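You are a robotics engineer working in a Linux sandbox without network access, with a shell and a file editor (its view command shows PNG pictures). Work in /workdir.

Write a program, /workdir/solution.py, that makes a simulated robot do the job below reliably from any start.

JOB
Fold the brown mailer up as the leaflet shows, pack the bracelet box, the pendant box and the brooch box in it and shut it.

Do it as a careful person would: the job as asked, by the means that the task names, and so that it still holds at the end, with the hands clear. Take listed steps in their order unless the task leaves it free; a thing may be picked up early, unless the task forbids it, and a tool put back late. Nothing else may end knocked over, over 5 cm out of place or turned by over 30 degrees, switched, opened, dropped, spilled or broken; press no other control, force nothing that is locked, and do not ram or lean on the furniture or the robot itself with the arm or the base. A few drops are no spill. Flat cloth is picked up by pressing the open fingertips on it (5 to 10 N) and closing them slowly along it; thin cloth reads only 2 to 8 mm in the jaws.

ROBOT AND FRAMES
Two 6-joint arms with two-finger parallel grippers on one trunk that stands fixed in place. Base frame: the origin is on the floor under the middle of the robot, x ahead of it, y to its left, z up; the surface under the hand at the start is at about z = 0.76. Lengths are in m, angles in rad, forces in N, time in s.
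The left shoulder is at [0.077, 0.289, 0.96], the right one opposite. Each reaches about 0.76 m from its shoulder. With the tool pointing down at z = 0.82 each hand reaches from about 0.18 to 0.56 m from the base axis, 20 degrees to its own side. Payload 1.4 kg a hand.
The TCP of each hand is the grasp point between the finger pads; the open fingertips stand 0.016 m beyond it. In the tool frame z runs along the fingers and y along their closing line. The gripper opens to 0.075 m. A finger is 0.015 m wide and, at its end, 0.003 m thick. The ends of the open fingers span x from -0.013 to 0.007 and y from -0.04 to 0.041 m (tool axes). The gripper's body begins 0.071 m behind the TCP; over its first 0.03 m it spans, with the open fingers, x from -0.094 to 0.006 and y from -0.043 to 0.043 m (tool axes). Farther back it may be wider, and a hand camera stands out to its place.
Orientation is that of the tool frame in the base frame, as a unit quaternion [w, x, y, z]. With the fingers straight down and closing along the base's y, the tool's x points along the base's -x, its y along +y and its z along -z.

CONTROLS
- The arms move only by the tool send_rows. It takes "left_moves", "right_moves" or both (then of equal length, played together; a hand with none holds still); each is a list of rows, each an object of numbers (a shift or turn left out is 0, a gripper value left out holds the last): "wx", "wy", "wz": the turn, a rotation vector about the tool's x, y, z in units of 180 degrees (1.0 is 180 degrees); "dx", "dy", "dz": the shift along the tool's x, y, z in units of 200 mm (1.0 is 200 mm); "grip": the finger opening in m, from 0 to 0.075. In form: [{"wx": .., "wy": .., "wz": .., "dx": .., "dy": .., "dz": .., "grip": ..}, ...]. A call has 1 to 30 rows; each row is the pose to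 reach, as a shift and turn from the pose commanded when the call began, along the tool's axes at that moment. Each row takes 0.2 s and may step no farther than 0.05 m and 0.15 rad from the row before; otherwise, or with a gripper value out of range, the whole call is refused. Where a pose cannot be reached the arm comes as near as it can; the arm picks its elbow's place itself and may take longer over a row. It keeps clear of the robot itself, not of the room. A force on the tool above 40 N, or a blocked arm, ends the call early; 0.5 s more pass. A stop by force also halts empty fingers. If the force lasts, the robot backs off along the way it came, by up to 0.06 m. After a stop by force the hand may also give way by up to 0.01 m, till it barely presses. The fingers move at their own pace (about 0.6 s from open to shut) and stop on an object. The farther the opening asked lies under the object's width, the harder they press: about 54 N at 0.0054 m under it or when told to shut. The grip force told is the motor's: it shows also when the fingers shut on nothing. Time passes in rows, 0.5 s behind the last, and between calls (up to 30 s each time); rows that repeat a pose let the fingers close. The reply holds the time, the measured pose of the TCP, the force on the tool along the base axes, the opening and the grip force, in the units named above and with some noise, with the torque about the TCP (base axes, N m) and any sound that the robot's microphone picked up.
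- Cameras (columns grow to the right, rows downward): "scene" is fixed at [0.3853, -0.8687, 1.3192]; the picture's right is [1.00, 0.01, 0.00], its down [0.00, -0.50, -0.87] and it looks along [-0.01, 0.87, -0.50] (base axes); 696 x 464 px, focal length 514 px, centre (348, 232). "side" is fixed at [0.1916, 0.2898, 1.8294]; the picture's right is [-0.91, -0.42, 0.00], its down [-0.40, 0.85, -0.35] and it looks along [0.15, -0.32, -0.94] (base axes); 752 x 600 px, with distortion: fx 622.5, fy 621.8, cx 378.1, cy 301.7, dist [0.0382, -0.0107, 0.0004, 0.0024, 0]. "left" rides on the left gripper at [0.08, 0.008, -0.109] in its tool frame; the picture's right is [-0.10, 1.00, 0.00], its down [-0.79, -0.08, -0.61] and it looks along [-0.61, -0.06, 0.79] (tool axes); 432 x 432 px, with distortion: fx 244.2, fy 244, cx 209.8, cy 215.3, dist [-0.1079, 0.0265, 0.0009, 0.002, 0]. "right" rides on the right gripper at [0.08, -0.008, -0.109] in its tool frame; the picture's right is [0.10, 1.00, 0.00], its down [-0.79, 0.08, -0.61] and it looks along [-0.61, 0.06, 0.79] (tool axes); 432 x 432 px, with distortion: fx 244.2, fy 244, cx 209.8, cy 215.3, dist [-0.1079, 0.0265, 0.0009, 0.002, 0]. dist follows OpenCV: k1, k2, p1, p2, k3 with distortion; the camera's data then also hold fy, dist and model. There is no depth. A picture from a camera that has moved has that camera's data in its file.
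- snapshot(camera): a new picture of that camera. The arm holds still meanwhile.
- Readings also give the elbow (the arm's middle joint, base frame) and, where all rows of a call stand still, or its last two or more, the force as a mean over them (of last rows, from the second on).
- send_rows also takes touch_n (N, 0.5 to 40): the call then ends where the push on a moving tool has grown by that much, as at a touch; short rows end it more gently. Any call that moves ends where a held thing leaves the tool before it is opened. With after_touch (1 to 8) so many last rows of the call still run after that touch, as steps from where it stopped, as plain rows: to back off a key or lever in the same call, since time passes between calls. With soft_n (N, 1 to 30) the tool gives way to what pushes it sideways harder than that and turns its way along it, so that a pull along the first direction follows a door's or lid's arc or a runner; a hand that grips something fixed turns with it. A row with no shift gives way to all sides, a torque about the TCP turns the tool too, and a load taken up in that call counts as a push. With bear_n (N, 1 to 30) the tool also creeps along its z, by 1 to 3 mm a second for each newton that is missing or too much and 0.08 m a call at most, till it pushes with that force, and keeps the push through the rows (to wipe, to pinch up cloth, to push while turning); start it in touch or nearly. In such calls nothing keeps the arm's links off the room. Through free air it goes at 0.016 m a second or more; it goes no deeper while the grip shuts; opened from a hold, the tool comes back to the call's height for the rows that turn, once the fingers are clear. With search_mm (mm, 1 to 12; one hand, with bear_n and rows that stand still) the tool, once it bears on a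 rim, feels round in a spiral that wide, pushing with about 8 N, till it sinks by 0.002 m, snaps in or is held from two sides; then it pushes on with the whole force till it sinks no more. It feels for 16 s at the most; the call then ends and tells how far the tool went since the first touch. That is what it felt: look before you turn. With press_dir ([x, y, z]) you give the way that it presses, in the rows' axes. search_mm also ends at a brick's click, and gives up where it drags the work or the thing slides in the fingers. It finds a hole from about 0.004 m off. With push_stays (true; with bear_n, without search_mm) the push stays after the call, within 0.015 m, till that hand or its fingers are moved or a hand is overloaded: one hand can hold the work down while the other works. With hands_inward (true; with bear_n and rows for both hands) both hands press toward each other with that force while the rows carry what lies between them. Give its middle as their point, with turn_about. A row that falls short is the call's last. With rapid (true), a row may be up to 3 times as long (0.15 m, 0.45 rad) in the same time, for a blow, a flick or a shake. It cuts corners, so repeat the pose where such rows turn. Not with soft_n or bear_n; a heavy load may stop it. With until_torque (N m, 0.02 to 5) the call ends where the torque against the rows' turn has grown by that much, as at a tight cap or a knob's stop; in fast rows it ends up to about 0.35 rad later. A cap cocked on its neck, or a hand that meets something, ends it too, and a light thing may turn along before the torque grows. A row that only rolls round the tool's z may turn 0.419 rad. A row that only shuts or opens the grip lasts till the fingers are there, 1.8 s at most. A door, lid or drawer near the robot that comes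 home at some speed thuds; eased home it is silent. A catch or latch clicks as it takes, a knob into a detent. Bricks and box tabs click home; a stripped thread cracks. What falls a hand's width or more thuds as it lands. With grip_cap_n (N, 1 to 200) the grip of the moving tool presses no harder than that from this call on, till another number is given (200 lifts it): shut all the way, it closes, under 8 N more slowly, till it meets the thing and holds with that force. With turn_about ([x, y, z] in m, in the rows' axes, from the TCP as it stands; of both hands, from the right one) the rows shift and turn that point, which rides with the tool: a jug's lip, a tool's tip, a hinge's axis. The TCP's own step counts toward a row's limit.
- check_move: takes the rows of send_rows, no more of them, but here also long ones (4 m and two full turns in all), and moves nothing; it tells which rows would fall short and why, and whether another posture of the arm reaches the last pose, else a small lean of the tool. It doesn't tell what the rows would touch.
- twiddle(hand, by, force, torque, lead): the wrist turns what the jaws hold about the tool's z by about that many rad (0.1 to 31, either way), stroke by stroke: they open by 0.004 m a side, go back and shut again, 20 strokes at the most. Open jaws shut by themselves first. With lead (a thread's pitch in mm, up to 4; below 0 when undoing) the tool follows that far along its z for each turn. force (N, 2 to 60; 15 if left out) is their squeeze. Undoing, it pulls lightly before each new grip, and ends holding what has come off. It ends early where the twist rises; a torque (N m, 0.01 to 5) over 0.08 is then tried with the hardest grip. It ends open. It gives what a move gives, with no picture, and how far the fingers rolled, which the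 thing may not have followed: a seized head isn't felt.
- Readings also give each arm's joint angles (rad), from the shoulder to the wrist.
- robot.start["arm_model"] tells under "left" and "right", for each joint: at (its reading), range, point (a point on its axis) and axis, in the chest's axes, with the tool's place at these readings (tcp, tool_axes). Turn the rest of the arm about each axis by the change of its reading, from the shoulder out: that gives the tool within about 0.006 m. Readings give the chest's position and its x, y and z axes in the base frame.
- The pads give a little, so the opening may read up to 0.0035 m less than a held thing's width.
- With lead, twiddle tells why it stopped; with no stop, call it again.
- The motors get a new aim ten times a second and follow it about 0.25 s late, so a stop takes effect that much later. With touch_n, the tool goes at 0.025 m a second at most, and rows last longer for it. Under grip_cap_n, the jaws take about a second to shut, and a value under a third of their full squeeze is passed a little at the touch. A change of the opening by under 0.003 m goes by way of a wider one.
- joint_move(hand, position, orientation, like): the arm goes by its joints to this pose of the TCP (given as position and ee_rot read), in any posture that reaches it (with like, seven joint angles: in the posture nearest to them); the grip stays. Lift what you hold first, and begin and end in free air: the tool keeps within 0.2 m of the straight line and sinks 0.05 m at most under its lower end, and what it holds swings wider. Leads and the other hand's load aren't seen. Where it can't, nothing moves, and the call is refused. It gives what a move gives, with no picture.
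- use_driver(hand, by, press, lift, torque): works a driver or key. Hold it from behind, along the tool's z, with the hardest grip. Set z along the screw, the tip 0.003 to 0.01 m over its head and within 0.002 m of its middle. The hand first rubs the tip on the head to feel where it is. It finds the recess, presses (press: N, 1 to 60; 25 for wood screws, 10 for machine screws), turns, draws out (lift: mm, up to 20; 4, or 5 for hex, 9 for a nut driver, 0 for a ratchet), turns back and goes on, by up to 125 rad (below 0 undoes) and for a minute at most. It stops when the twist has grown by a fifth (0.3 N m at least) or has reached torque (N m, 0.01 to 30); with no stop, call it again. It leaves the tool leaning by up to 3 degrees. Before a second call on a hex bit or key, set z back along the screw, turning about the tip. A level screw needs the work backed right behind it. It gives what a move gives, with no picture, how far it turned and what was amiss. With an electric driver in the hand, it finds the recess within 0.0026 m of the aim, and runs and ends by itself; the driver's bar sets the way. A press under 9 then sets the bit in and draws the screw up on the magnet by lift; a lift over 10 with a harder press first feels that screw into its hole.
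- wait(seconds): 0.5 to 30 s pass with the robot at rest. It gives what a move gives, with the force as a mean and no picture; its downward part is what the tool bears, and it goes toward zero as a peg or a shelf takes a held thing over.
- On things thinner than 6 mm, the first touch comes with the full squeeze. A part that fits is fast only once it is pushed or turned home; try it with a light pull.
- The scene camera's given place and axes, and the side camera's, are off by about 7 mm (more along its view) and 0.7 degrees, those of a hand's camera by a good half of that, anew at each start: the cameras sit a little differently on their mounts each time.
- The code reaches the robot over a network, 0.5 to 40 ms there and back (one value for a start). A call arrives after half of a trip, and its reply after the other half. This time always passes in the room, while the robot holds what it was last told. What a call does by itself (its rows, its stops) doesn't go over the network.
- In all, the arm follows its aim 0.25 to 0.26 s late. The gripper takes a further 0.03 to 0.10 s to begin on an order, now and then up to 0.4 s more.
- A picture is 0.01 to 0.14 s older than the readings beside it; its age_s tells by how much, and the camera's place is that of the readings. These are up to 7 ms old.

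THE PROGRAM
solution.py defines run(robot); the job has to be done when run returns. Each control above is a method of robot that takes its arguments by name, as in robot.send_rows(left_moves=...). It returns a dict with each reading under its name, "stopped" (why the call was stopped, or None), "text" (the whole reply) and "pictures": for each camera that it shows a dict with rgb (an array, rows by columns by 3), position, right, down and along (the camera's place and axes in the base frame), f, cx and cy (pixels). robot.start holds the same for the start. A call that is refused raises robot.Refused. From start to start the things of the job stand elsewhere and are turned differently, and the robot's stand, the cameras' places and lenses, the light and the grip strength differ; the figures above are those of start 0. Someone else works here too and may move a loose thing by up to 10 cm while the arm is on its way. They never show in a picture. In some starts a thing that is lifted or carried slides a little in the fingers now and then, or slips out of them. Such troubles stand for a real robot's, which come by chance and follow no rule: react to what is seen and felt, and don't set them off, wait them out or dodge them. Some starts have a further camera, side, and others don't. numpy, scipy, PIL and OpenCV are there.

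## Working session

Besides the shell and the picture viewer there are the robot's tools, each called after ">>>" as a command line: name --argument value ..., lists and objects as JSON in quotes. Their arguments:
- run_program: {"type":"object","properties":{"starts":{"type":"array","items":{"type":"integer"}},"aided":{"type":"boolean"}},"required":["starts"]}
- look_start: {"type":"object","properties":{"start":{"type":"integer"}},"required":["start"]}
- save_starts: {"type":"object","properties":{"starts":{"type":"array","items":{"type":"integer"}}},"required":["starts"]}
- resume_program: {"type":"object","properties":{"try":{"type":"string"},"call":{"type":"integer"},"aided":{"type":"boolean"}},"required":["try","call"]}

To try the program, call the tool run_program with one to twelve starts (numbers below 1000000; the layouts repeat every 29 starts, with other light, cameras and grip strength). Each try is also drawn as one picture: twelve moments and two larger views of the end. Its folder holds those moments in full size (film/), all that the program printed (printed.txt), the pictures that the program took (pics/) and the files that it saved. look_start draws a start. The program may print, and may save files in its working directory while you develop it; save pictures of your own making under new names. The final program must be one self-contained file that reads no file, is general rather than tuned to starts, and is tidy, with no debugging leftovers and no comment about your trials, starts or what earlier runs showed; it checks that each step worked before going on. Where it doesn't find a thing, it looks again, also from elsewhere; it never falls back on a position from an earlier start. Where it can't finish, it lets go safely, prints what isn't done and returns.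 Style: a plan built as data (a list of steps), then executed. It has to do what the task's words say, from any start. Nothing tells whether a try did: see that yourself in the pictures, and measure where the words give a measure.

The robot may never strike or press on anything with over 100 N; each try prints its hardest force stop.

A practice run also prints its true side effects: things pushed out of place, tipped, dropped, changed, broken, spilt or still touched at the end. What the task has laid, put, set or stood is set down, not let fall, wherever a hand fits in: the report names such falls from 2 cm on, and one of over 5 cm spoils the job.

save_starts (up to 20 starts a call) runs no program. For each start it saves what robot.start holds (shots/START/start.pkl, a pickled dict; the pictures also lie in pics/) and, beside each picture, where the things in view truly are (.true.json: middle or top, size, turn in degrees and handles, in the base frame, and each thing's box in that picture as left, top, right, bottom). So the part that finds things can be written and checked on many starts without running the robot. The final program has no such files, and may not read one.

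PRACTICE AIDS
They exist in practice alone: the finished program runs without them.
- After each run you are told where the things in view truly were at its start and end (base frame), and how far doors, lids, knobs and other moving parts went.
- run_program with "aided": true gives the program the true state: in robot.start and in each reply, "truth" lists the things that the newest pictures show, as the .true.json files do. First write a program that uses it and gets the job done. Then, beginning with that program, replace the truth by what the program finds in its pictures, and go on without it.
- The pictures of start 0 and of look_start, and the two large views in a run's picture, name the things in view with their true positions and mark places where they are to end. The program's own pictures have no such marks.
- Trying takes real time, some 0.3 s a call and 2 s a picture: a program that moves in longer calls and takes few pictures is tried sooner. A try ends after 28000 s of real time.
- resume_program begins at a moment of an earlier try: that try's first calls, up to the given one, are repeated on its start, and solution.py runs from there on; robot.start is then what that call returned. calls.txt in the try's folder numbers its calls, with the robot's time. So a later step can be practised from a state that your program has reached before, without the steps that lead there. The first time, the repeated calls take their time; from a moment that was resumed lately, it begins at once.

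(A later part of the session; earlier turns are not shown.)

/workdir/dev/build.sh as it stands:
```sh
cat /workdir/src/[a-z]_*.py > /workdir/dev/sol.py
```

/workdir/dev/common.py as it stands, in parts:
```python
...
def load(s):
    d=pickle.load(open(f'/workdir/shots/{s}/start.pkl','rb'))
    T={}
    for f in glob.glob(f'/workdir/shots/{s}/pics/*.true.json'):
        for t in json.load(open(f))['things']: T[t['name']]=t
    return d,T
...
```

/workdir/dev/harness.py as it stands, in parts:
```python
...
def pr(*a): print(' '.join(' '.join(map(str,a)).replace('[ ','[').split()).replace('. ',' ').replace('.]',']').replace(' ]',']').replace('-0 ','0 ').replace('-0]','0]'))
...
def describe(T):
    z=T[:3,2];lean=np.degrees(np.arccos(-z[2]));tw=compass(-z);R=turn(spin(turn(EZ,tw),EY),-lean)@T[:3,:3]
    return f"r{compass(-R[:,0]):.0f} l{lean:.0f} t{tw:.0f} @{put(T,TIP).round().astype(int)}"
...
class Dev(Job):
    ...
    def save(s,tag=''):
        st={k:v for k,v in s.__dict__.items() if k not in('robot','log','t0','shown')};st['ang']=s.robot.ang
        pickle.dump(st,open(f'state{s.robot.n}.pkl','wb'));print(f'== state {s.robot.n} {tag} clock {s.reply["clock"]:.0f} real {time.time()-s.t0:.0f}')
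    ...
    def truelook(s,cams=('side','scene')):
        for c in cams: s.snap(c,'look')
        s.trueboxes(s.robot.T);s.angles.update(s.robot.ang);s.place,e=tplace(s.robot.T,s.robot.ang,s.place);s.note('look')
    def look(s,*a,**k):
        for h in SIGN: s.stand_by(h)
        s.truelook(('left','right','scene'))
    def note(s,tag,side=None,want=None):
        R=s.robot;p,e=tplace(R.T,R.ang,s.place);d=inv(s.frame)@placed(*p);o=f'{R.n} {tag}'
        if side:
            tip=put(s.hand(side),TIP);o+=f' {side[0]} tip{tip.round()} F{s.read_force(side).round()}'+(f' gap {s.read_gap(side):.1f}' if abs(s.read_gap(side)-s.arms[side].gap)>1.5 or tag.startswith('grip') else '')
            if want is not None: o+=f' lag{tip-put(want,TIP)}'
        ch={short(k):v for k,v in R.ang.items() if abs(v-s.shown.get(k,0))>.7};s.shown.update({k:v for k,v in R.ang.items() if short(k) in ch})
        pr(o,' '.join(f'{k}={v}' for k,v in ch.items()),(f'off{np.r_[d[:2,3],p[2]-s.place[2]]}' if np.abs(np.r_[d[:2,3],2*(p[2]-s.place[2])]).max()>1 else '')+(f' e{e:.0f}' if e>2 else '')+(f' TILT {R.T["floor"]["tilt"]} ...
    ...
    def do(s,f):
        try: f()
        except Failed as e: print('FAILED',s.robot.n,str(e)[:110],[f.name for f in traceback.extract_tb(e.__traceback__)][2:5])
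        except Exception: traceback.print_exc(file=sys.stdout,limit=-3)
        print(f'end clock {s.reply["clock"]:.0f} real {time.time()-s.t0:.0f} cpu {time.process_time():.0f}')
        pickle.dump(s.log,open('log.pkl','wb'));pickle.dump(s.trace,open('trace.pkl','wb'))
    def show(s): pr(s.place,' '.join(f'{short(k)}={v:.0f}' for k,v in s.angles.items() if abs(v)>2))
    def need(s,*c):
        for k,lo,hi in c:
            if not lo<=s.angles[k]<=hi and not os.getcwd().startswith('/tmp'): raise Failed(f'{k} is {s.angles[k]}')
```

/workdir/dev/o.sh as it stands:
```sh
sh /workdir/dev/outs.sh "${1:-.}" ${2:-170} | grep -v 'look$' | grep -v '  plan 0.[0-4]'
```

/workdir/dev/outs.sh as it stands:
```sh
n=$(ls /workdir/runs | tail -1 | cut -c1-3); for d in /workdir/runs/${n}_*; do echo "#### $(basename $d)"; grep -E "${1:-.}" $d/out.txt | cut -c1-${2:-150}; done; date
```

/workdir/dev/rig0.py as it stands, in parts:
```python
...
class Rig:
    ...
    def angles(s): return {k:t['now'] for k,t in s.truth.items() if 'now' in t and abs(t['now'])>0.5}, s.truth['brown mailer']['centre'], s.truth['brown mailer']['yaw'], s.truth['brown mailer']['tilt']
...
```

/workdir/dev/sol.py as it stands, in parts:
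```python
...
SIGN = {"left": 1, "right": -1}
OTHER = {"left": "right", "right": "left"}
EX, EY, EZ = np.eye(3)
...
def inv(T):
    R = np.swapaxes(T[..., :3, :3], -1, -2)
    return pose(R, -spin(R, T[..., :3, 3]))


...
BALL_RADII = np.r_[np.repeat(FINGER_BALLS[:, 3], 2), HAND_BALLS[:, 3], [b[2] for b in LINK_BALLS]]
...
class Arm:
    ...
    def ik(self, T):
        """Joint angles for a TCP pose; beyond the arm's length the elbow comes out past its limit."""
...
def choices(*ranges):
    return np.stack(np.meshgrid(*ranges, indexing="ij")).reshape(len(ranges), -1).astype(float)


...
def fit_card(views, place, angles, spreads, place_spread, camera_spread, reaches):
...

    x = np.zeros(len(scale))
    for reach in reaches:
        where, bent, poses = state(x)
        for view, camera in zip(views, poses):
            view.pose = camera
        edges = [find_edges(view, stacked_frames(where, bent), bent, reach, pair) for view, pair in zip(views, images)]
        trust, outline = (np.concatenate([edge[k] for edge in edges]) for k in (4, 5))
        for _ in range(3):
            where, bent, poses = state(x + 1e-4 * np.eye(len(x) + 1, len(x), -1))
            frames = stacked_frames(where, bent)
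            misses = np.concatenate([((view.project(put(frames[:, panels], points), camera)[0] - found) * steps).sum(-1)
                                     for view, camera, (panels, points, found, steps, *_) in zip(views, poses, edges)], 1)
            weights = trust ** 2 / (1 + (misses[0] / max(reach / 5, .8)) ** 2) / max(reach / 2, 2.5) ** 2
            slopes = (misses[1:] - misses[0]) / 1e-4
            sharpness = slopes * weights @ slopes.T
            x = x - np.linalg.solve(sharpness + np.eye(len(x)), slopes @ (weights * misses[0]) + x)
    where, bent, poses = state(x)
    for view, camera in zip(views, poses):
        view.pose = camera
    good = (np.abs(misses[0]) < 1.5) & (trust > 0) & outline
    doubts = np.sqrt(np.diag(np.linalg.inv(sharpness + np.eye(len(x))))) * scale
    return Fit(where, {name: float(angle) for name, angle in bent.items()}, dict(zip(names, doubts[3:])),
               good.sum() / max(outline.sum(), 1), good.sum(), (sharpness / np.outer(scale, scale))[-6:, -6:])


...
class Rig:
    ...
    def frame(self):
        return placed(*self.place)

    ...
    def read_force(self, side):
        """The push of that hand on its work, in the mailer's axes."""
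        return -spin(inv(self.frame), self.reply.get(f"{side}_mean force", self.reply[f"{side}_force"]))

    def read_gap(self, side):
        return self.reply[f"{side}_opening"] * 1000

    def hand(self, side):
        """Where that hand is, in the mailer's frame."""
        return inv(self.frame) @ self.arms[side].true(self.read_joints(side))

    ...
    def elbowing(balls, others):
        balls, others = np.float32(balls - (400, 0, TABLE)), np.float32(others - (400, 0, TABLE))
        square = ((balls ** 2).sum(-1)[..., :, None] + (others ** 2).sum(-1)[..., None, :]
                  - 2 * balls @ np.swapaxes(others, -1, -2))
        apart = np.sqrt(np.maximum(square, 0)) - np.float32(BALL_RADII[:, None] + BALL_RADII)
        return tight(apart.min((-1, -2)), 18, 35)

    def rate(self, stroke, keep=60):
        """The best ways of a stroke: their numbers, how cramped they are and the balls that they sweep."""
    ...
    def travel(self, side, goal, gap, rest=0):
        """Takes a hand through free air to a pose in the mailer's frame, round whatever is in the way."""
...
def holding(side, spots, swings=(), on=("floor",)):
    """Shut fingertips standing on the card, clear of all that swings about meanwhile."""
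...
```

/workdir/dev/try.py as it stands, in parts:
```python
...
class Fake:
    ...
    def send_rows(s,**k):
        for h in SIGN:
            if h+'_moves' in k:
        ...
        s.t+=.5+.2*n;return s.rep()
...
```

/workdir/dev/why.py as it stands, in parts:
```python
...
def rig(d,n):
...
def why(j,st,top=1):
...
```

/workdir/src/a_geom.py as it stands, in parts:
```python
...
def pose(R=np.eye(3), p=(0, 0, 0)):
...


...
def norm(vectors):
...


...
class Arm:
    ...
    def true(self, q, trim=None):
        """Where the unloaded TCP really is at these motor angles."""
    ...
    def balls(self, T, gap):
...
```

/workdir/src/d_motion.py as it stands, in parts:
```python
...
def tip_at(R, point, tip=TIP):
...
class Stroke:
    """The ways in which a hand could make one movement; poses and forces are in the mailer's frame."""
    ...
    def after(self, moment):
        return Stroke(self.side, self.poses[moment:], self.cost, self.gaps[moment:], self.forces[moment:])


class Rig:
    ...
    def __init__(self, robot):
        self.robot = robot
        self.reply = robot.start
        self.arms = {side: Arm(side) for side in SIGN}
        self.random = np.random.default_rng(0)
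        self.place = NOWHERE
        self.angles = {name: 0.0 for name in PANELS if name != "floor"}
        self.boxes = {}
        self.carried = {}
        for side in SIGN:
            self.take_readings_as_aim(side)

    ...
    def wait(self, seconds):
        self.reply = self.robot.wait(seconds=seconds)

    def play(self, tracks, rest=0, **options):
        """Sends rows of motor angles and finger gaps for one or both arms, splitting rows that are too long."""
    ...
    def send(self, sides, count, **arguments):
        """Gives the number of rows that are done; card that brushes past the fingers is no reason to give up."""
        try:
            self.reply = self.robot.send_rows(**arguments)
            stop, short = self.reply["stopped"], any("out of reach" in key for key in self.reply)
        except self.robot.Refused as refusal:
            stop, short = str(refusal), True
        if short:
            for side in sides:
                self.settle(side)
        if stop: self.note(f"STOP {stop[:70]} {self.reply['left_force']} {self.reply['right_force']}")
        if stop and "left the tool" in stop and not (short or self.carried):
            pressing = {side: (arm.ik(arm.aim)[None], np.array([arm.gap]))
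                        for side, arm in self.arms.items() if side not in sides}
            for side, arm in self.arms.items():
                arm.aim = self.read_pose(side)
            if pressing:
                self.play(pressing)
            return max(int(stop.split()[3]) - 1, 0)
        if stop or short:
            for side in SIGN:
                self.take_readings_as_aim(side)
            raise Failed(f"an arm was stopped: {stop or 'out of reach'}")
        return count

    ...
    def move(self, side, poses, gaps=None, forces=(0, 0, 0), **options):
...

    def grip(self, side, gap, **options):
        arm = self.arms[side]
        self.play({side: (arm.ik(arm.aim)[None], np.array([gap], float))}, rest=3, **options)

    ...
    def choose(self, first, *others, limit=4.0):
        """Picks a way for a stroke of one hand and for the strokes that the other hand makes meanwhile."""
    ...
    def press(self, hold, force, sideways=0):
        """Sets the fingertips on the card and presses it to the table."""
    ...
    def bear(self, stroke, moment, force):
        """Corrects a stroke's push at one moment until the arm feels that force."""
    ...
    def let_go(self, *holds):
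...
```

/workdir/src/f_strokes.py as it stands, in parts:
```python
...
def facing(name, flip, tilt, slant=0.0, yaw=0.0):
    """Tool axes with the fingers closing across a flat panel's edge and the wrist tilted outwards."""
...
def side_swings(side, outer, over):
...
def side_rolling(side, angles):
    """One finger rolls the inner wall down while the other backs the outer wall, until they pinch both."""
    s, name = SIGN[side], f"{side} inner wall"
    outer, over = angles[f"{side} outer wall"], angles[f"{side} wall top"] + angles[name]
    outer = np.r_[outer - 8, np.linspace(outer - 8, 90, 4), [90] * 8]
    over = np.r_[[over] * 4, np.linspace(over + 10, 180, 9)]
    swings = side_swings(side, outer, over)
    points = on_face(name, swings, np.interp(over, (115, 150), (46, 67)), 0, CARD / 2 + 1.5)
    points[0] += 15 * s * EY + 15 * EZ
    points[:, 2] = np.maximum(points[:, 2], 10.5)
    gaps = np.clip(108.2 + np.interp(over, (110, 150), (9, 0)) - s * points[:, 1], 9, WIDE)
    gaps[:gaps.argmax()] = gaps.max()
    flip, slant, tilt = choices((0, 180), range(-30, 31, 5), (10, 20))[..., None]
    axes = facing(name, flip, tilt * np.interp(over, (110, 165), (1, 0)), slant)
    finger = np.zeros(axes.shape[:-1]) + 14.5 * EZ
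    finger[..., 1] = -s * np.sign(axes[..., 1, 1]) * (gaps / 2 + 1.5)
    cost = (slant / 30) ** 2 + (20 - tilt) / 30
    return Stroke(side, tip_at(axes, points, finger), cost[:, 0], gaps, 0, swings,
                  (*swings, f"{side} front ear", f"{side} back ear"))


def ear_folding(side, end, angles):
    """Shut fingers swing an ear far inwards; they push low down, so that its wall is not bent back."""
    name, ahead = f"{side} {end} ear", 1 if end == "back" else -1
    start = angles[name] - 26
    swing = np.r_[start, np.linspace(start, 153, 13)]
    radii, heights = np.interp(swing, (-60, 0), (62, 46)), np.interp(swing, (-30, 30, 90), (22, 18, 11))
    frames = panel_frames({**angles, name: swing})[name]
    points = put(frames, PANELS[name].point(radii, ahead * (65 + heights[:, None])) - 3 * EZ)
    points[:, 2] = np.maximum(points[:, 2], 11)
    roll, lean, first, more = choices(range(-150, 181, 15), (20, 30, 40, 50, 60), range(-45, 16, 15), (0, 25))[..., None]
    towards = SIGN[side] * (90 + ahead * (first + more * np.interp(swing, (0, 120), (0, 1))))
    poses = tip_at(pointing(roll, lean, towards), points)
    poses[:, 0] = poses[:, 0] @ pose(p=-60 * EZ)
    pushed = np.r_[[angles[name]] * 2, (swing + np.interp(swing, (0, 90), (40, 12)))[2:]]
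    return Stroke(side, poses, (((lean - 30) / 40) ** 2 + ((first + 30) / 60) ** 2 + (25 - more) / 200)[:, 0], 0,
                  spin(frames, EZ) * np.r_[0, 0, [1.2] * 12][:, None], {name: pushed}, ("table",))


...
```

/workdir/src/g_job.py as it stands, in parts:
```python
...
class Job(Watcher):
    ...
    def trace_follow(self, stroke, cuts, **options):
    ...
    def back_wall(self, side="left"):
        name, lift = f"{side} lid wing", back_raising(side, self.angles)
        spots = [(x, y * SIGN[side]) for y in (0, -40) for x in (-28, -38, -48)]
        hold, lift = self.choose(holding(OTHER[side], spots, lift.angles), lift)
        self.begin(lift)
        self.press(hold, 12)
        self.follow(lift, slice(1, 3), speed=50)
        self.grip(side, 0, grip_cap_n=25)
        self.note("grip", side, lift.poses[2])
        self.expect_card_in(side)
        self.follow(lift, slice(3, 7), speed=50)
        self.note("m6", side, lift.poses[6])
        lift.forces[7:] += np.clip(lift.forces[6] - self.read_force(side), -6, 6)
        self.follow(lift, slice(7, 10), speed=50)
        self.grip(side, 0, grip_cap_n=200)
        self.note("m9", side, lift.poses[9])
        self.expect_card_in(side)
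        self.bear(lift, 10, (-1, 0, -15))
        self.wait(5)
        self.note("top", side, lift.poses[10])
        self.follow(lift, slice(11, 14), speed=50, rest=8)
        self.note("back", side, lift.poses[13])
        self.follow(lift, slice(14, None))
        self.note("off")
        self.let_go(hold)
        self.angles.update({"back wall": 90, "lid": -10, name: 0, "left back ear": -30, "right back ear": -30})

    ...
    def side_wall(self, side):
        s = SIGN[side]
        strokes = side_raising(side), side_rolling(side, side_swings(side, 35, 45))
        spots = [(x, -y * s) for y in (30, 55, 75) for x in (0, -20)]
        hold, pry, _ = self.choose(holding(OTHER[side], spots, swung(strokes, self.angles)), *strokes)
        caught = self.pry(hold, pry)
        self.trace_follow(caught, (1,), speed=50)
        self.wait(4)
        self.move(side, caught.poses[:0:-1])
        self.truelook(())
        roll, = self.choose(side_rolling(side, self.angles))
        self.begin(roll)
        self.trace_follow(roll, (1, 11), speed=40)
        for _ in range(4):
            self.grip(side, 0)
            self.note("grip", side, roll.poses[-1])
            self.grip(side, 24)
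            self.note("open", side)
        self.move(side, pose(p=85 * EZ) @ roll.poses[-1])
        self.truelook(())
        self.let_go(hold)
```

```bash
cd /workdir; python3 - <<'E'
p='src/f_strokes.py';t=open(p).read()
t=t.replace('def ear_folding(','''def wall_pressing(side):
    """The other hand reaches across the mailer and bears on the top of a side wall."""
    flip, tilt, yaw, along = choices((0, 180), (-55, -48, -40), range(-40, 41, 10), (-42, -52))[..., None]
    points = np.stack(np.broadcast_arrays(along, 104.5 * SIGN[side], 77.5), -1)
    cost = ((tilt + 55) / 25) ** 2 + (yaw / 50) ** 2 - (along + 42) / 50
    return Stroke(OTHER[side], tip_at(facing(f"{side} outer wall", flip, tilt, yaw=yaw), points), cost[:, 0], 0, -12 * EZ,
                  side_swings(side, 90, 180), (*side_swings(side, 0, 0), f"{side} front ear"))


def ear_folding(''')
open(p,'w').write(t)
p='src/d_motion.py';t=open(p).read()
t=t.replace('''        self.reply = self.robot.wait(seconds=seconds)
''','''        self.hear(self.robot.wait(seconds=seconds))

    def hear(self, reply):
        self.reply = reply
        self.clicks += str(reply.get("heard")).count("click")
''').replace("            self.reply = self.robot.send_rows(**arguments)","            self.hear(self.robot.send_rows(**arguments))").replace("        self.carried = {}\n","        self.carried = {}\n        self.clicks = 0\n")
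t=t.replace('''        return Stroke(self.side, self.poses[moment:], self.cost, self.gaps[moment:], self.forces[moment:])
''','''        return Stroke(self.side, self.poses[..., moment:, :, :], self.cost, self.gaps[moment:], self.forces[moment:],
                      {name: angle[moment:] for name, angle in self.angles.items()}, self.touches)
''')
open(p,'w').write(t)
p='src/g_job.py';t=open(p).read()
a=t.index('        self.trace_follow(roll, (1, 11), speed=40)')
t=t[:a]+'''        self.clicks = 0
        self.trace_follow(roll, (1, 11), speed=40)
        self.grip(side, 0)
        self.let_go(hold)
        self.angles.update(side_swings(side, 90, 180))
        _, top = self.choose(replace(roll, poses=roll.poses[None], cost=np.zeros(1)).after(-1), wall_pressing(side))
        self.press(top, 10)
        for force in (10, 15, 20):
            self.bear(top, 0, -force * EZ)
            self.grip(side, 0)
            self.note("grip", top.side)
            self.grip(side, 24)
            self.wait(1)
            self.note("open", top.side)
            if self.clicks >= 2:
                break
        self.bear(top, 0, -20 * EZ)
        self.note("seat", top.side)
        self.let_go(top)
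        self.move(side, pose(p=85 * EZ) @ roll.poses[-1])
'''
open(p,'w').write(t)
E
sh dev/build.sh
cat > solution.py <<'E'
import sys; sys.path.insert(0,'/workdir/dev')
from harness import *
def run(robot):
    j=Dev(robot,('047_start24',178))
    def f():
        for h in SIGN: j.side_wall(h);j.look();j.save('side');j.need((h+' outer wall',80,100))
        j.show()
    j.do(f)
E
cd dev; python3 - <<'E'
from why import *
j=rig('054_start24',294)
for lid in (-30,-8):
  j.angles['lid']=lid
  for h in SIGN:
    roll,=j.choose(side_rolling(h,side_swings(h,35,45)));pr(j.cramp,describe(roll.poses[-1]))
    _,top=j.choose(replace(roll, poses=roll.poses[None], cost=np.zeros(1)).after(-1), wall_pressing(h),limit=99);pr(j.cramp,describe(top.poses[0]))
E
```

```text
(np.float64(0.20078978777500323), np.float64(0.31190089888611433)) r0 l10 t-180 @[-3 105 9]
(np.float64(0.7974272966384888), np.float64(1.1820084347965842)) r180 l55 t-90 @[-52 104 78]
(np.float64(0.15284499754921074), np.float64(0.2639561086603218)) r0 l10 t-180 @[ -3 -105 9]
(np.float64(1.8778715133666992), np.float64(2.5904571778907646)) r30 l55 t120 @[-52 -104 78]
(np.float64(0.2388194745680635), np.float64(0.6832639190125079)) r0 l20 t-180 @[-2 105 8]
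(np.float64(1.724220633506775), np.float64(2.2010442142538413)) r170 l55 t-100 @[-52 104 78]
(np.float64(0.19207139072887428), np.float64(0.44207139072887425)) r0 l15 t-180 @[ -3 -105 8]
(np.float64(2.104135751724243), np.float64(3.135916742696332)) r40 l55 t130 @[-52 -104 78]
```

```bash
cd /workdir/dev; python3 - <<'E'
from why import *
j=rig('054_start24',294)
for lid in (-30,-8):
  j.angles['lid']=lid
  for h in SIGN:
    why(j,wall_pressing(h))
    roll,=j.choose(side_rolling(h,side_swings(h,35,45)))
    st=holding(OTHER[h],[(x,104*SIGN[h]) for x in (-45,-55,45,55)],side_swings(h,90,180),(*side_swings(h,0,0),h+' front ear',h+' back ear'));st.poses=pose(p=73*EZ)@st.poses
    W,C,B=j.rate(st,1500);b=j.arms[h].balls(j.frame@roll.poses[-1],24.)
    E=j.elbowing(B,b).max(1);o=np.argsort(C+E+st.cost[W]*.2)[:4]
    pr('   ',*[f'{describe(st.poses[W[i],0])} {C[i]:.1f} {E[i]:.1f};' for i in o])
E
```

```text
cramp 0.00 cost 0.00 r0 l55 t-90 @[-42 104 78] -> r0 l55 t-90 @[-42 104 78] joint2 m0 0.56 body 0.0
r180 l58 t-100 @[-45 104 78] 0.0 0.5; r180 l58 t-80 @[-55 104 78] 0.0 0.7; r180 l58 t-100 @[-55 104 78] 0.1 0.6; r-45 l58 t-120 @[-55 104 78] 0.1 0.8;
cramp 0.00 cost 0.00 r0 l55 t90 @[-42 -104 78] -> r0 l55 t90 @[-42 -104 78] joint4 m0 0.75 body 0.0
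r-135 l58 t-120 @[-45 -104 78] 0.1 0.5; r-135 l58 t-120 @[-55 -104 78] 0.0 0.7; r-90 l58 t-140 @[-45 -104 78] 0.0 0.9; r45 l58 t120 @[-55 -104 78] 0.1 0.8;
cramp 0.00 cost 0.00 r0 l55 t-90 @[-42 104 78] -> r0 l55 t-90 @[-42 104 78] joint2 m0 0.56 body 0.0
r180 l58 t-100 @[-55 104 78] 0.1 1.2; r180 l50 t-100 @[-55 104 78] 0.0 1.6; r-45 l58 t-140 @[-55 104 78] 0.0 1.8; r180 l40 t-100 @[-55 104 77] 0.0 2.2;
cramp 0.00 cost 0.04 r10 l55 t100 @[-42 -104 78] -> r10 l55 t100 @[-42 -104 78] joint4 m0 0.81 body 0.0
r-90 l50 t-120 @[-55 -104 78] 0.0 0.3; r-135 l58 t-120 @[-55 -104 78] 0.0 0.5; r-135 l58 t-120 @[-45 -104 78] 0.1 0.6; r-135 l50 t-120 @[-55 -104 78] 0.0 0.8;
```

>>> resume_program --try "047_start24" --call 178 --aided true

```text
start 24: the program ran to its end; ended at 445 s after 41 calls; force stops 0; side effects: sample mailer left side is still touched; sample mailer left roll is still touched; sample mailer left inner is still touched; picture: runs/055_start24/film.png
truly, at the start (base frame, m): brown mailer middle [0.396, 0.149, 0.761], turned -69.0 degrees; bracelet box middle [0.24, -0.19, 0.769], turned 79.0 degrees; brown mailer inside top [0.399, 0.151, 0.763], turned -69.0 degrees; pendant box middle [0.34, -0.249, 0.769], turned 52.0 degrees; brooch box middle [0.554, -0.144, 0.769], turned -35.0 degrees; brown mailer front wall middle [0.3, 0.114, 0.761], turned to 0.0 degrees (shut 90.0, open 0.0); brown mailer right front ear middle [0.349, -0.012, 0.761], turned to -0.0 degrees (shut 90.0, open 0.0); brown mailer left front ear middle [0.254, 0.241, 0.761], turned to -0.0 degrees (shut 90.0, open 0.0); brown mailer right outer wall middle [0.446, 0.015, 0.761], turned to 0.0 degrees (shut 90.0, open 0.0); brown mailer left outer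 wall middle [0.345, 0.284, 0.761], turned to 0.0 degrees (shut 90.0, open 0.0); brown mailer right wall top middle [0.46, -0.022, 0.761], turned to 0.0 degrees (shut 90.0, open 0.0); brown mailer left wall top middle [0.331, 0.321, 0.761], turned to 0.0 degrees (shut 90.0, open 0.0); brown mailer right inner wall middle [0.473, -0.058, 0.761], turned to 0.0 degrees (shut 90.0, open 0.0); brown mailer back wall middle [0.491, 0.185, 0.761], turned to -0.0 degrees (shut 90.0, open 0.0); brown mailer left inner wall middle [0.318, 0.357, 0.761], turned to 0.0 degrees (shut 90.0, open 0.0); brown mailer right back ear middle [0.537, 0.058, 0.761], turned to 0.0 degrees (shut 90.0, open 0.0)
truly, at the end (base frame, m): brown mailer middle [0.427, 0.14, 0.761], turned -93.0 degrees; bracelet box middle [0.24, -0.19, 0.769], turned 79.0 degrees; brown mailer inside top [0.431, 0.139, 0.763], turned -93.0 degrees; pendant box middle [0.34, -0.249, 0.769], turned 52.0 degrees; brooch box middle [0.554, -0.144, 0.769], turned -35.0 degrees; brown mailer left outer wall middle [0.432, 0.248, 0.797], turned to 90.0 degrees (shut 90.0, open 0.0); brown mailer left inner wall middle [0.432, 0.241, 0.8], turned to 110.7 degrees (shut 90.0, open 0.0); brown mailer left front ear middle [0.395, 0.246, 0.796], turned to 89.6 degrees (shut 90.0, open 0.0); brown mailer left back ear middle [0.472, 0.242, 0.799], turned to 89.6 degrees (shut 90.0, open 0.0); brown mailer left wall top middle [0.432, 0.244, 0.834], turned to 69.3 degrees (shut 90.0, open 0.0); brown mailer front wall middle [0.359, 0.143, 0.797], turned to 88.7 degrees (shut 90.0, open 0.0); brown mailer back wall middle [0.497, 0.136, 0.797], turned to 83.8 degrees (shut 90.0, open 0.0); brown mailer left lid wing middle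 [0.545, 0.257, 0.886], turned to 3.5 degrees (shut 90.0, open 0.0); brown mailer lid middle [0.539, 0.134, 0.884], turned to -30.3 degrees (shut 90.0, open 0.0); brown mailer right front ear middle [0.384, 0.037, 0.796], turned to 90.2 degrees (shut 90.0, open 0.0); brown mailer right back ear middle [0.461, 0.033, 0.799], turned to 90.5 degrees (shut 90.0, open 0.0)
truly, parts that move: brown mailer front wall turns from 90 (shut) to 0 (open) degrees: 0 at the start, 0 to 88.7 on the way, 88.7 at the end; brown mailer right front ear turns from 90 (shut) to 0 (open) degrees: -0 at the start, -0 to 90.2 on the way, 90.2 at the end; brown mailer left front ear turns from 90 (shut) to 0 (open) degrees: -0 at the start, -0 to 90.8 on the way, 89.6 at the end; brown mailer right outer wall turns from 90 (shut) to 0 (open) degrees: 0 at the start, 0 to 0 on the way, 0 at the end; brown mailer left outer wall turns from 90 (shut) to 0 (open) degrees: 0 at the start, 0 to 90.3 on the way, 90 at the end; brown mailer right wall top turns from 90 (shut) to 0 (open) degrees: 0 at the start, 0 to 0.4 on the way, 0.3 at the end; brown mailer left wall top turns from 90 (shut) to 0 (open) degrees: 0 at the start, 0 to 78.2 on the way, 69.3 at the end; brown mailer right inner wall turns from 90 (shut) to 0 (open) degrees: 0 at the start, 0 to 0 on the way, -0 at the end
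```

```bash
cd /workdir; sh dev/o.sh . 120 | grep -v -E 'nick|pry|mNone . tip..7'
```

```text
#### 055_start24
199 look low=17.2 lwt=44.9 bw=83.4 liw=21.0 lbe=88.2
202 m11 l tip[-3 89 13] F[0 0 -3] lag[0 -1 1.4] low=90.1 lwt=78.2 liw=75.2 lbe=89.7
203 mNone l tip[-3 105 10] F[-1 0 -6] lag[-0.1 0.4 1.1] lfe=89.6 lwt=69.3 liw=110.7
  plan 0.80 1.15 l r0 l10 t-180 @[ -3 105   9] | r r180 l55 t-90 @[-52 104  78]
FAILED 219 the right hand feels nothing under it ['side_wall', 'press', 'feel_down']
end clock 445 real 139 cpu 3
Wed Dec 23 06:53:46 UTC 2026
```

```bash
cd /workdir/dev; cat > tt.py <<'E'
from why import *
import glob
d=sys.argv[1];j=rig(*sys.argv[2].split(':'));t=pickle.load(open(f'../runs/{d}/trace.pkl','rb'));h=sys.argv[3]
for a,r in t[int(sys.argv[4]):int(sys.argv[5]) if len(sys.argv)>5 else None]:
    j.reply=r;A=inv(j.frame)@j.arms[h].true(j.arms[h].ik(a[h]));pr(r['clock'],describe(j.hand(h)),'aim',put(A,TIP).round(),'F',j.read_force(h),'gap %.1f'%j.read_gap(h))
E
python3 tt.py 055_start24 054_start24:294 right -12
```

```text
432.1 r180 l55 t-90 @[-52 76 98] aim [-52 77 98] F [1.3 0.7 0.1] gap 0.0
433.6 r-180 l55 t-90 @[-52 106 85] aim [-52 105 83] F [0.6 0.7 -0.6] gap 0.0
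434.7 r-180 l55 t-90 @[-53 106 78] aim [-52 105 77] F [0.2 0.3 -0.7] gap 0.0
435.8 r-180 l55 t-90 @[-53 105 77] aim [-52 105 76] F [0.1 0 -0.6] gap 0.0
436.9 r-180 l55 t-90 @[-52 106 76] aim [-52 105 74] F [-0.3 0.3 -0.9] gap 0.0
438.1 r-180 l55 t-90 @[-52 107 76] aim [-52 105 73] F [-0.1 0.2 -1.3] gap 0.0
439.2 r-180 l56 t-90 @[-52 107 76] aim [-52 105 71] F [-0.2 0.1 -1] gap 0.0
440.3 r-179 l56 t-90 @[-52 107 75] aim [-52 105 70] F [0.3 0.6 -1.3] gap 0.0
441.4 r-179 l56 t-90 @[-52 108 75] aim [-52 105 68] F [0.3 0.3 -1.1] gap 0.0
442.5 r-179 l56 t-90 @[-51 108 75] aim [-52 105 67] F [-0.2 0 -1.4] gap 0.0
443.7 r-179 l57 t-90 @[-52 109 74] aim [-52 105 65] F [-0.4 0 -1.6] gap 0.0
444.8 r-179 l57 t-90 @[-51 110 74] aim [-52 105 64] F [-0.6 -0.5 -1.9] gap 0.0
```

```bash
cd /workdir; python3 - <<'E'
p='src/g_job.py';t=open(p).read()
t=t.replace('''        self.press(top, 10)
        for force in (10, 15, 20):''','''        self.seat(side, top, roll)

    def seat(self, side, top, roll):
        self.travel(top.side, top.poses[0] @ pose(p=-35 * EZ), 0)
        self.move(top.side, pose(p=np.outer((6, 0), EZ)) @ top.poses[0])
        for force in (10, 14, 18):''').replace("self.bear(top, 0, -20 * EZ)","self.bear(top, 0, -16 * EZ)")
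open(p,'w').write(t)
p='src/f_strokes.py';t=open(p).read()
t=t.replace("104.5 * SIGN[side], 77.5)","103.5 * SIGN[side], 76)").replace("cost[:, 0], 0, -12 * EZ,","cost[:, 0], 0, -7 * EZ,")
open(p,'w').write(t)
E
sh dev/build.sh
```

```text
(no output)
```

>>> resume_program --try "047_start24" --call 178 --aided true

```text
start 24: the program ran to its end; ended at 464 s after 54 calls; force stops 0; side effects: none; picture: runs/056_start24/film.png
truly, at the start (base frame, m): brown mailer middle [0.396, 0.149, 0.761], turned -69.0 degrees; bracelet box middle [0.24, -0.19, 0.769], turned 79.0 degrees; brown mailer inside top [0.399, 0.151, 0.763], turned -69.0 degrees; pendant box middle [0.34, -0.249, 0.769], turned 52.0 degrees; brooch box middle [0.554, -0.144, 0.769], turned -35.0 degrees; brown mailer front wall middle [0.3, 0.114, 0.761], turned to 0.0 degrees (shut 90.0, open 0.0); brown mailer right front ear middle [0.349, -0.012, 0.761], turned to -0.0 degrees (shut 90.0, open 0.0); brown mailer left front ear middle [0.254, 0.241, 0.761], turned to -0.0 degrees (shut 90.0, open 0.0); brown mailer right outer wall middle [0.446, 0.015, 0.761], turned to 0.0 degrees (shut 90.0, open 0.0); brown mailer left outer wall middle [0.345, 0.284, 0.761], turned to 0.0 degrees (shut 90.0, open 0.0); brown mailer right wall top middle [0.46, -0.022, 0.761], turned to 0.0 degrees (shut 90.0, open 0.0); brown mailer left wall top middle [0.331, 0.321, 0.761], turned to 0.0 degrees (shut 90.0, open 0.0); brown mailer right inner wall middle [0.473, -0.058, 0.761], turned to 0.0 degrees (shut 90.0, open 0.0); brown mailer back wall middle [0.491, 0.185, 0.761], turned to -0.0 degrees (shut 90.0, open 0.0); brown mailer left inner wall middle [0.318, 0.357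, 0.761], turned to 0.0 degrees (shut 90.0, open 0.0); brown mailer right back ear middle [0.537, 0.058, 0.761], turned to 0.0 degrees (shut 90.0, open 0.0)
truly, at the end (base frame, m): brown mailer middle [0.406, 0.165, 0.761], turned -92.0 degrees; bracelet box middle [0.24, -0.19, 0.769], turned 79.0 degrees; brown mailer inside top [0.41, 0.165, 0.763], turned -92.0 degrees; pendant box middle [0.34, -0.249, 0.769], turned 52.0 degrees; brooch box middle [0.554, -0.144, 0.769], turned -35.0 degrees; brown mailer left inner wall middle [0.412, 0.286, 0.837], turned to 68.9 degrees (shut 90.0, open 0.0); brown mailer left wall top middle [0.413, 0.318, 0.82], turned to 37.1 degrees (shut 90.0, open 0.0); brown mailer left front ear middle [0.373, 0.272, 0.797], turned to 89.5 degrees (shut 90.0, open 0.0); brown mailer left outer wall middle [0.412, 0.296, 0.789], turned to 51.3 degrees (shut 90.0, open 0.0); brown mailer right front ear middle [0.364, 0.062, 0.797], turned to 89.3 degrees (shut 90.0, open 0.0); brown mailer right inner wall middle [0.397, -0.056, 0.763], turned to 1.1 degrees (shut 90.0, open 0.0); brown mailer right wall top middle [0.399, -0.018, 0.762], turned to 1.0 degrees (shut 90.0, open 0.0); brown mailer left back ear middle [0.454, 0.269, 0.8], turned to 87.5 degrees (shut 90.0, open 0.0); brown mailer right outer wall middle [0.4, 0.021, 0.762], turned to 0.0 degrees (shut 90.0, open 0.0); brown mailer left lid wing middle [0.533, 0.284, 0.882], turned to 0.5 degrees (shut 90.0, open 0.0); brown mailer right back ear middle [0.445, 0.058, 0.8], turned to 89.7 degrees (shut 90.0, open 0.0)
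truly, parts that move: brown mailer front wall turns from 90 (shut) to 0 (open) degrees: 0 at the start, 0 to 88.7 on the way, 87.2 at the end; brown mailer right front ear turns from 90 (shut) to 0 (open) degrees: -0 at the start, -0 to 90.2 on the way, 89.3 at the end; brown mailer left front ear turns from 90 (shut) to 0 (open) degrees: -0 at the start, -0 to 90.8 on the way, 89.5 at the end; brown mailer right outer wall turns from 90 (shut) to 0 (open) degrees: 0 at the start, 0 to 0 on the way, 0 at the end; brown mailer left outer wall turns from 90 (shut) to 0 (open) degrees: 0 at the start, 0 to 90.4 on the way, 51.3 at the end; brown mailer right wall top turns from 90 (shut) to 0 (open) degrees: 0 at the start, 0 to 1 on the way, 1 at the end; brown mailer left wall top turns from 90 (shut) to 0 (open) degrees: 0 at the start, 0 to 69.7 on the way, 37.1 at the end; brown mailer right inner wall turns from 90 (shut) to 0 (open) degrees: 0 at the start, 0 to 1.1 on the way, 1.1 at the end
```

```bash
cd /workdir; sh dev/o.sh . 120 | grep -v -E 'nick|pry|mNone . tip..7'
```

```text
#### 056_start24
198 look low=17.0 lwt=45.2 liw=22.0 lbe=88.2
201 m11 l tip[-2 90 13] F[-1 0 -1] lag[0.2 -0.8 1.6] low=90.0 lwt=69.7 bw=83.4 liw=84.1 lbe=89.6
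202 mNone l tip[-3 104 8] F[-1 -4 -2] gap 11.6 lag[0.1 -0.9 -0.3] lfe=89.7 lwt=67.1 liw=110.7
  plan 0.67 1.03 l r0 l10 t-180 @[ -3 105   9] | r r180 l55 t-90 @[-52 104  76]
211 grip r tip[-54 96 64] F[0 0 -9] gap 0.0 liw=112.4 l=-30.9
213 open r tip[-54 96 64] F[0 -1 -9] lwt=63.7 liw=108.5
216 grip r tip[-55 95 62] F[ 0 1 -13] gap 0.0 lwt=64.8 liw=115.0
218 open r tip[-55 95 62] F[0 0 -13] lwt=62.5 liw=109.9
221 grip r tip[-56 93 57] F[0 0 -18] gap 0.0 lwt=63.7 liw=116.1
223 open r tip[-56 93 57] F[0 0 -17] lwt=61.7 liw=110.5
224 seat r tip[-56 93 57] F[0 0 -17]
232 look fw=87.2 rfe=89.3 low=51.3 rwt=1.0 lwt=37.1 riw=1.1 bw=79.9 liw=68.9 rbe=89.7 lbe=87.5 llw=0.5 l=-29.6
== state 232 side clock 464 real 203
FAILED 232 left outer wall is 51.3 ['need']
end clock 464 real 203 cpu 4
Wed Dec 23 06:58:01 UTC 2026
```

```bash
cd /workdir; python3 - <<'E'
p='src/f_strokes.py';t=open(p).read()
t=t.replace("(-55, -48, -40), range(-40, 41, 10), (-42, -52))","(-68, -63), range(-40, 41, 5), (-42, -47, -52))").replace("103.5 * SIGN[side], 76)","112 * SIGN[side], 76)").replace("((tilt + 55) / 25)","((tilt + 68) / 12)")
open(p,'w').write(t)
E
sh dev/build.sh; cd dev; python3 - <<'E'
from why import *
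j=rig('054_start24',294)
for lid in (-30,-8):
  j.angles['lid']=lid
  for h in SIGN:
    why(j,wall_pressing(h))
    roll,=j.choose(side_rolling(h,side_swings(h,35,45)))
    _,top=j.choose(replace(roll, poses=roll.poses[None], cost=np.zeros(1)).after(-1), wall_pressing(h),limit=99)
    a,b=j.arms[h].balls(j.frame@roll.poses[-1],24.),j.arms[top.side].balls(j.frame@top.poses[0],0.);D=norm(a[:,None]-b)-BALL_RADII[:,None]-BALL_RADII
    pr('  %.1f'%j.cramp[0],describe(top.poses[0]),D.min().round(),np.unravel_index(D.argmin(),D.shape))
E
```

```text
cramp 0.00 cost 0.00 r0 l68 t-90 @[-42 112 76] -> r0 l68 t-90 @[-42 112 76] joint2 m0 0.73 body 0.0
0.8 r180 l63 t-90 @[-47 112 76] 20.0 (np.int64(27), np.int64(11))
cramp 0.00 cost 0.00 r0 l68 t90 @[-42 -112 76] -> r0 l68 t90 @[-42 -112 76] joint4 m0 0.48 body 0.0
3.9 r-155 l68 t115 @[-42 -112 76] 7.0 (np.int64(47), np.int64(18))
cramp 0.00 cost 0.00 r0 l68 t-90 @[-42 112 76] -> r0 l68 t-90 @[-42 112 76] joint2 m0 0.73 body 0.0
2.9 r175 l63 t-95 @[-47 112 76] 7.0 (np.int64(28), np.int64(11))
cramp 0.00 cost 0.01 r5 l68 t95 @[-42 -112 76] -> r5 l68 t95 @[-42 -112 76] joint4 m0 0.52 body 0.0
3.9 r35 l63 t125 @[-42 -112 76] 2.0 (np.int64(44), np.int64(9))
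```

```bash
cd /workdir; cat > solution.py <<'E'
import sys; sys.path.insert(0,'/workdir/dev')
from harness import *
def run(robot):
    j=Dev(robot,('053_start24',258))
    def f():
        h='right';j.truelook(());j.clicks=0
        P=inv(j.frame)@j.arms[h].pose
        for cap in (5,12,20):
            j.move(h,pose(p=22*EZ)@P,24)
            j.grip(h,0,grip_cap_n=cap);j.note(f'grip{cap} {j.reply["right_grip_force"]}',h)
            j.move(h,P,0,-.8*cap*EZ,speed=10,rest=1);j.note('slid',h)
            j.move(h,P,0)
            j.grip(h,24);j.note('open',h)
    j.do(f)
E
```

```text
(no output)
```

>>> resume_program --try "053_start24" --call 250 --aided true

```text
start 24: the program ran to its end; ended at 538 s after 15 calls; force stops 0; side effects: sample mailer is still touched; picture: runs/057_start24/film.png
truly, at the start (base frame, m): brown mailer middle [0.396, 0.149, 0.761], turned -69.0 degrees; bracelet box middle [0.24, -0.19, 0.769], turned 79.0 degrees; brown mailer inside top [0.399, 0.151, 0.763], turned -69.0 degrees; pendant box middle [0.34, -0.249, 0.769], turned 52.0 degrees; brooch box middle [0.554, -0.144, 0.769], turned -35.0 degrees; brown mailer front wall middle [0.3, 0.114, 0.761], turned to 0.0 degrees (shut 90.0, open 0.0); brown mailer right front ear middle [0.349, -0.012, 0.761], turned to -0.0 degrees (shut 90.0, open 0.0); brown mailer left front ear middle [0.254, 0.241, 0.761], turned to -0.0 degrees (shut 90.0, open 0.0); brown mailer right outer wall middle [0.446, 0.015, 0.761], turned to 0.0 degrees (shut 90.0, open 0.0); brown mailer left outer wall middle [0.345, 0.284, 0.761], turned to 0.0 degrees (shut 90.0, open 0.0); brown mailer right wall top middle [0.46, -0.022, 0.761], turned to 0.0 degrees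 (shut 90.0, open 0.0); brown mailer left wall top middle [0.331, 0.321, 0.761], turned to 0.0 degrees (shut 90.0, open 0.0); brown mailer right inner wall middle [0.473, -0.058, 0.761], turned to 0.0 degrees (shut 90.0, open 0.0); brown mailer back wall middle [0.491, 0.185, 0.761], turned to -0.0 degrees (shut 90.0, open 0.0); brown mailer left inner wall middle [0.318, 0.357, 0.761], turned to 0.0 degrees (shut 90.0, open 0.0); brown mailer right back ear middle [0.537, 0.058, 0.761], turned to 0.0 degrees (shut 90.0, open 0.0)
truly, at the end (base frame, m): brown mailer middle [0.427, 0.138, 0.761], turned -93.0 degrees; bracelet box middle [0.24, -0.19, 0.769], turned 79.0 degrees; brown mailer inside top [0.431, 0.138, 0.763], turned -93.0 degrees; pendant box middle [0.34, -0.249, 0.769], turned 52.0 degrees; brooch box middle [0.554, -0.144, 0.769], turned -35.0 degrees; brown mailer right outer wall middle [0.421, 0.03, 0.797], turned to 89.6 degrees (shut 90.0, open 0.0); brown mailer right inner wall middle [0.422, 0.037, 0.798], turned to 97.5 degrees (shut 90.0, open 0.0); brown mailer right front ear middle [0.383, 0.035, 0.797], turned to 89.6 degrees (shut 90.0, open 0.0); brown mailer right back ear middle [0.46, 0.031, 0.798], turned to 89.6 degrees (shut 90.0, open 0.0); brown mailer left inner wall middle [0.432, 0.24, 0.799], turned to 106.1 degrees (shut 90.0, open 0.0); brown mailer right wall top middle [0.421, 0.033, 0.833], turned to 81.9 degrees (shut 90.0, open 0.0); brown mailer left outer wall middle [0.432, 0.247, 0.797], turned to 89.8 degrees (shut 90.0, open 0.0); brown mailer left front ear middle [0.394, 0.245, 0.797], turned to 89.6 degrees (shut 90.0, open 0.0); brown mailer left back ear middle [0.471, 0.241, 0.798], turned to 89.6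 degrees (shut 90.0, open 0.0); brown mailer left wall top middle [0.432, 0.243, 0.834], turned to 73.1 degrees (shut 90.0, open 0.0); brown mailer front wall middle [0.359, 0.142, 0.797], turned to 87.0 degrees (shut 90.0, open 0.0)
truly, parts that move: brown mailer front wall turns from 90 (shut) to 0 (open) degrees: 0 at the start, 0 to 88.7 on the way, 87 at the end; brown mailer right front ear turns from 90 (shut) to 0 (open) degrees: -0 at the start, -0 to 90.2 on the way, 89.6 at the end; brown mailer left front ear turns from 90 (shut) to 0 (open) degrees: -0 at the start, -0 to 90.8 on the way, 89.6 at the end; brown mailer right outer wall turns from 90 (shut) to 0 (open) degrees: 0 at the start, 0 to 90.3 on the way, 89.6 at the end; brown mailer left outer wall turns from 90 (shut) to 0 (open) degrees: 0 at the start, 0 to 90.3 on the way, 89.8 at the end; brown mailer right wall top turns from 90 (shut) to 0 (open) degrees: 0 at the start, 0 to 99 on the way, 81.9 at the end; brown mailer left wall top turns from 90 (shut) to 0 (open) degrees: 0 at the start, 0 to 84.8 on the way, 73.1 at the end; brown mailer right inner wall turns from 90 (shut) to 0 (open) degrees: 0 at the start, -0.9 to 110.3 on the way, 97.5 at the end
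```

```bash
cd /workdir; sh dev/o.sh . 120
```

```text
#### 057_start24
258 look fw=87.1 rfe=89.6 lfe=89.6 row=89.9 low=89.8 rwt=69.3 lwt=73.1 riw=109.6 bw=86.4 liw=106.1 rbe=89.6 lbe=89.6 llw
260 grip5 5.5 r tip[ -4 -106 28] F[0 0 -1] gap 9.2 rwt=70.5
   TEXT 261 heard: click, click ['stopped', 'text', 'clock', 'heard', 'truth', 'pictures']
261 slid r tip[ -3 -106 8] F[-1 -1 -9] gap 9.2 rwt=82.4 riw=97.9
263 open r tip[ -4 -107 6] F[0 0 -1]
265 grip12 35.1 r tip[ -3 -105 27] F[0 0 0] gap 8.8
266 slid r tip[ -6 -109 16] F[ 3 2 -28] gap 8.8
268 open r tip[ -4 -106 8] F[1 1 -4]
270 grip20 35.5 r tip[ -3 -105 28] F[-1 0 -1] gap 8.8
271 slid r tip[ -6 -110 15] F[ 3 3 -37] gap 8.8
273 open r tip[ -4 -107 9] F[0 0 -4]
end clock 538 real 55 cpu 1
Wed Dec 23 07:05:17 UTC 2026
```

```bash
cd /workdir; python3 - <<'E'
p='src/f_strokes.py';t=open(p).read()
a=t.index('def wall_pressing(');b=t.index('def ear_folding(');t=t[:a]+t[b:]
t=t.replace("np.interp(over, (115, 150), (46, 67))","np.interp(over, (110, 150), (32, 67))")
open(p,'w').write(t)
p='src/d_motion.py';t=open(p).read()
t=t.replace('''    def grip(self, side, gap, **options):
        arm = self.arms[side]
        self.play({side: (arm.ik(arm.aim)[None], np.array([gap], float))}, rest=3, **options)''','''    def grip(self, side, gap, squeeze=200):
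        arm = self.arms[side]
        self.play({side: (arm.ik(arm.aim)[None], np.array([gap], float))}, rest=3, grip_cap_n=squeeze)''')
t=t.replace('''        return Stroke(self.side, self.poses[..., moment:, :, :], self.cost, self.gaps[moment:], self.forces[moment:],
                      {name: angle[moment:] for name, angle in self.angles.items()}, self.touches)
''','''        return Stroke(self.side, self.poses[moment:], self.cost, self.gaps[moment:], self.forces[moment:])
''')
open(p,'w').write(t)
p='src/g_job.py';t=open(p).read()
t=t.replace("self.grip(side, 0, grip_cap_n=25)","self.grip(side, 0, 25)").replace("self.grip(side, 0, grip_cap_n=200)","self.grip(side, 0)")
a=t.index('        self.let_go(hold)\n        self.angles.update(side_swings(side, 90, 180))')
t=t[:a]+'''        for _ in range(3):
            self.grip(side, 20)
            self.move(side, pose(p=28 * EZ) @ roll.poses[-1])
            self.grip(side, 0, 7)
            self.move(side, roll.poses[-1], forces=-7 * EZ, speed=12, rest=1)
            self.note("slid", side)
            if self.clicks >= 2:
                break
        self.move(side, roll.poses[-1])
        self.grip(side, 28)
        self.move(side, pose(p=85 * EZ) @ roll.poses[-1])
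        self.let_go(hold)
        self.angles.update(side_swings(side, 90, 180))
'''
open(p,'w').write(t)
E
sh dev/build.sh
```

```text
(no output)
```

>>> resume_program --try "047_start24" --call 178 --aided true

```text
start 24: the program ran to its end; ended at 357 s after 1 calls; force stops 0; side effects: none; picture: runs/058_start24/film.png
truly, at the start (base frame, m): brown mailer middle [0.396, 0.149, 0.761], turned -69.0 degrees; bracelet box middle [0.24, -0.19, 0.769], turned 79.0 degrees; brown mailer inside top [0.399, 0.151, 0.763], turned -69.0 degrees; pendant box middle [0.34, -0.249, 0.769], turned 52.0 degrees; brooch box middle [0.554, -0.144, 0.769], turned -35.0 degrees; brown mailer front wall middle [0.3, 0.114, 0.761], turned to 0.0 degrees (shut 90.0, open 0.0); brown mailer right front ear middle [0.349, -0.012, 0.761], turned to -0.0 degrees (shut 90.0, open 0.0); brown mailer left front ear middle [0.254, 0.241, 0.761], turned to -0.0 degrees (shut 90.0, open 0.0); brown mailer right outer wall middle [0.446, 0.015, 0.761], turned to 0.0 degrees (shut 90.0, open 0.0); brown mailer left outer wall middle [0.345, 0.284, 0.761], turned to 0.0 degrees (shut 90.0, open 0.0); brown mailer right wall top middle [0.46, -0.022, 0.761], turned to 0.0 degrees (shut 90.0, open 0.0); brown mailer left wall top middle [0.331, 0.321, 0.761], turned to 0.0 degrees (shut 90.0, open 0.0); brown mailer right inner wall middle [0.473, -0.058, 0.761], turned to 0.0 degrees (shut 90.0, open 0.0); brown mailer back wall middle [0.491, 0.185, 0.761], turned to -0.0 degrees (shut 90.0, open 0.0); brown mailer left inner wall middle [0.318, 0.357, 0.761], turned to 0.0 degrees (shut 90.0, open 0.0); brown mailer right back ear middle [0.537, 0.058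, 0.761], turned to 0.0 degrees (shut 90.0, open 0.0)
truly, at the end (base frame, m): brown mailer middle [0.427, 0.139, 0.762], turned -93.0 degrees; bracelet box middle [0.24, -0.19, 0.769], turned 79.0 degrees; brown mailer inside top [0.431, 0.139, 0.763], turned -93.0 degrees; pendant box middle [0.34, -0.249, 0.769], turned 52.0 degrees; brooch box middle [0.554, -0.144, 0.769], turned -35.0 degrees; brown mailer left front ear middle [0.395, 0.246, 0.796], turned to 90.8 degrees (shut 90.0, open 0.0); brown mailer right front ear middle [0.384, 0.037, 0.796], turned to 90.2 degrees (shut 90.0, open 0.0); brown mailer left inner wall middle [0.438, 0.36, 0.762], turned to -0.0 degrees (shut 90.0, open 0.0); brown mailer left wall top middle [0.436, 0.322, 0.762], turned to 0.3 degrees (shut 90.0, open 0.0); brown mailer left outer wall middle [0.434, 0.283, 0.761], turned to -0.0 degrees (shut 90.0, open 0.0); brown mailer right inner wall middle [0.415, -0.082, 0.762], turned to -0.0 degrees (shut 90.0, open 0.0); brown mailer right wall top middle [0.417, -0.043, 0.762], turned to 0.4 degrees (shut 90.0, open 0.0); brown mailer left back ear middle [0.473, 0.243, 0.799], turned to 88.1 degrees (shut 90.0, open 0.0); brown mailer right outer wall middle [0.419, -0.005, 0.761], turned to -0.0 degrees (shut 90.0, open 0.0); brown mailer left lid wing middle [0.547, 0.257, 0.885], turned to 3.5 degrees (shut 90.0, open 0.0); brown mailer right back ear middle [0.462, 0.033, 0.799], turned to 90.6 degrees (shut 90.0, open 0.0)
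truly, parts that move: brown mailer front wall turns from 90 (shut) to 0 (open) degrees: 0 at the start, 0 to 0 on the way, 0 at the end; brown mailer right front ear turns from 90 (shut) to 0 (open) degrees: -0 at the start, -0 to 90.2 on the way, 90.2 at the end; brown mailer left front ear turns from 90 (shut) to 0 (open) degrees: -0 at the start, -0 to 90.8 on the way, 90.8 at the end; brown mailer right outer wall turns from 90 (shut) to 0 (open) degrees: 0 at the start, 0 to 0 on the way, -0 at the end; brown mailer left outer wall turns from 90 (shut) to 0 (open) degrees: 0 at the start, 0 to 0 on the way, -0 at the end; brown mailer right wall top turns from 90 (shut) to 0 (open) degrees: 0 at the start, 0 to 0.4 on the way, 0.4 at the end; brown mailer left wall top turns from 90 (shut) to 0 (open) degrees: 0 at the start, 0 to 0.3 on the way, 0.3 at the end; brown mailer right inner wall turns from 90 (shut) to 0 (open) degrees: 0 at the start, 0 to 0 on the way, -0 at the end
```

```bash
cd /workdir; sh dev/o.sh . 140 | grep -v -E 'nick|pry|mNone . tip..7'
```

```text
#### 058_start24
258 look fw=87.1 rfe=90.2 lfe=90.8 bw=86.4 rbe=90.6 lbe=88.1 llw=3.5 l=-30.1 e7
Traceback (most recent call last):
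  File "/workdir/dev/harness.py", line 91, in do
    try: f()
         ~^^
  File "solution.py", line 10, in f
    j.grip(h,0,grip_cap_n=cap);j.note(f'grip{cap} {j.reply["right_grip_force"]}',h)
    ~~~~~~^^^^^^^^^^^^^^^^^^^^
TypeError: Rig.grip() got an unexpected keyword argument 'grip_cap_n'
end clock 357 real 2 cpu 0
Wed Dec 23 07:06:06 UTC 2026
```

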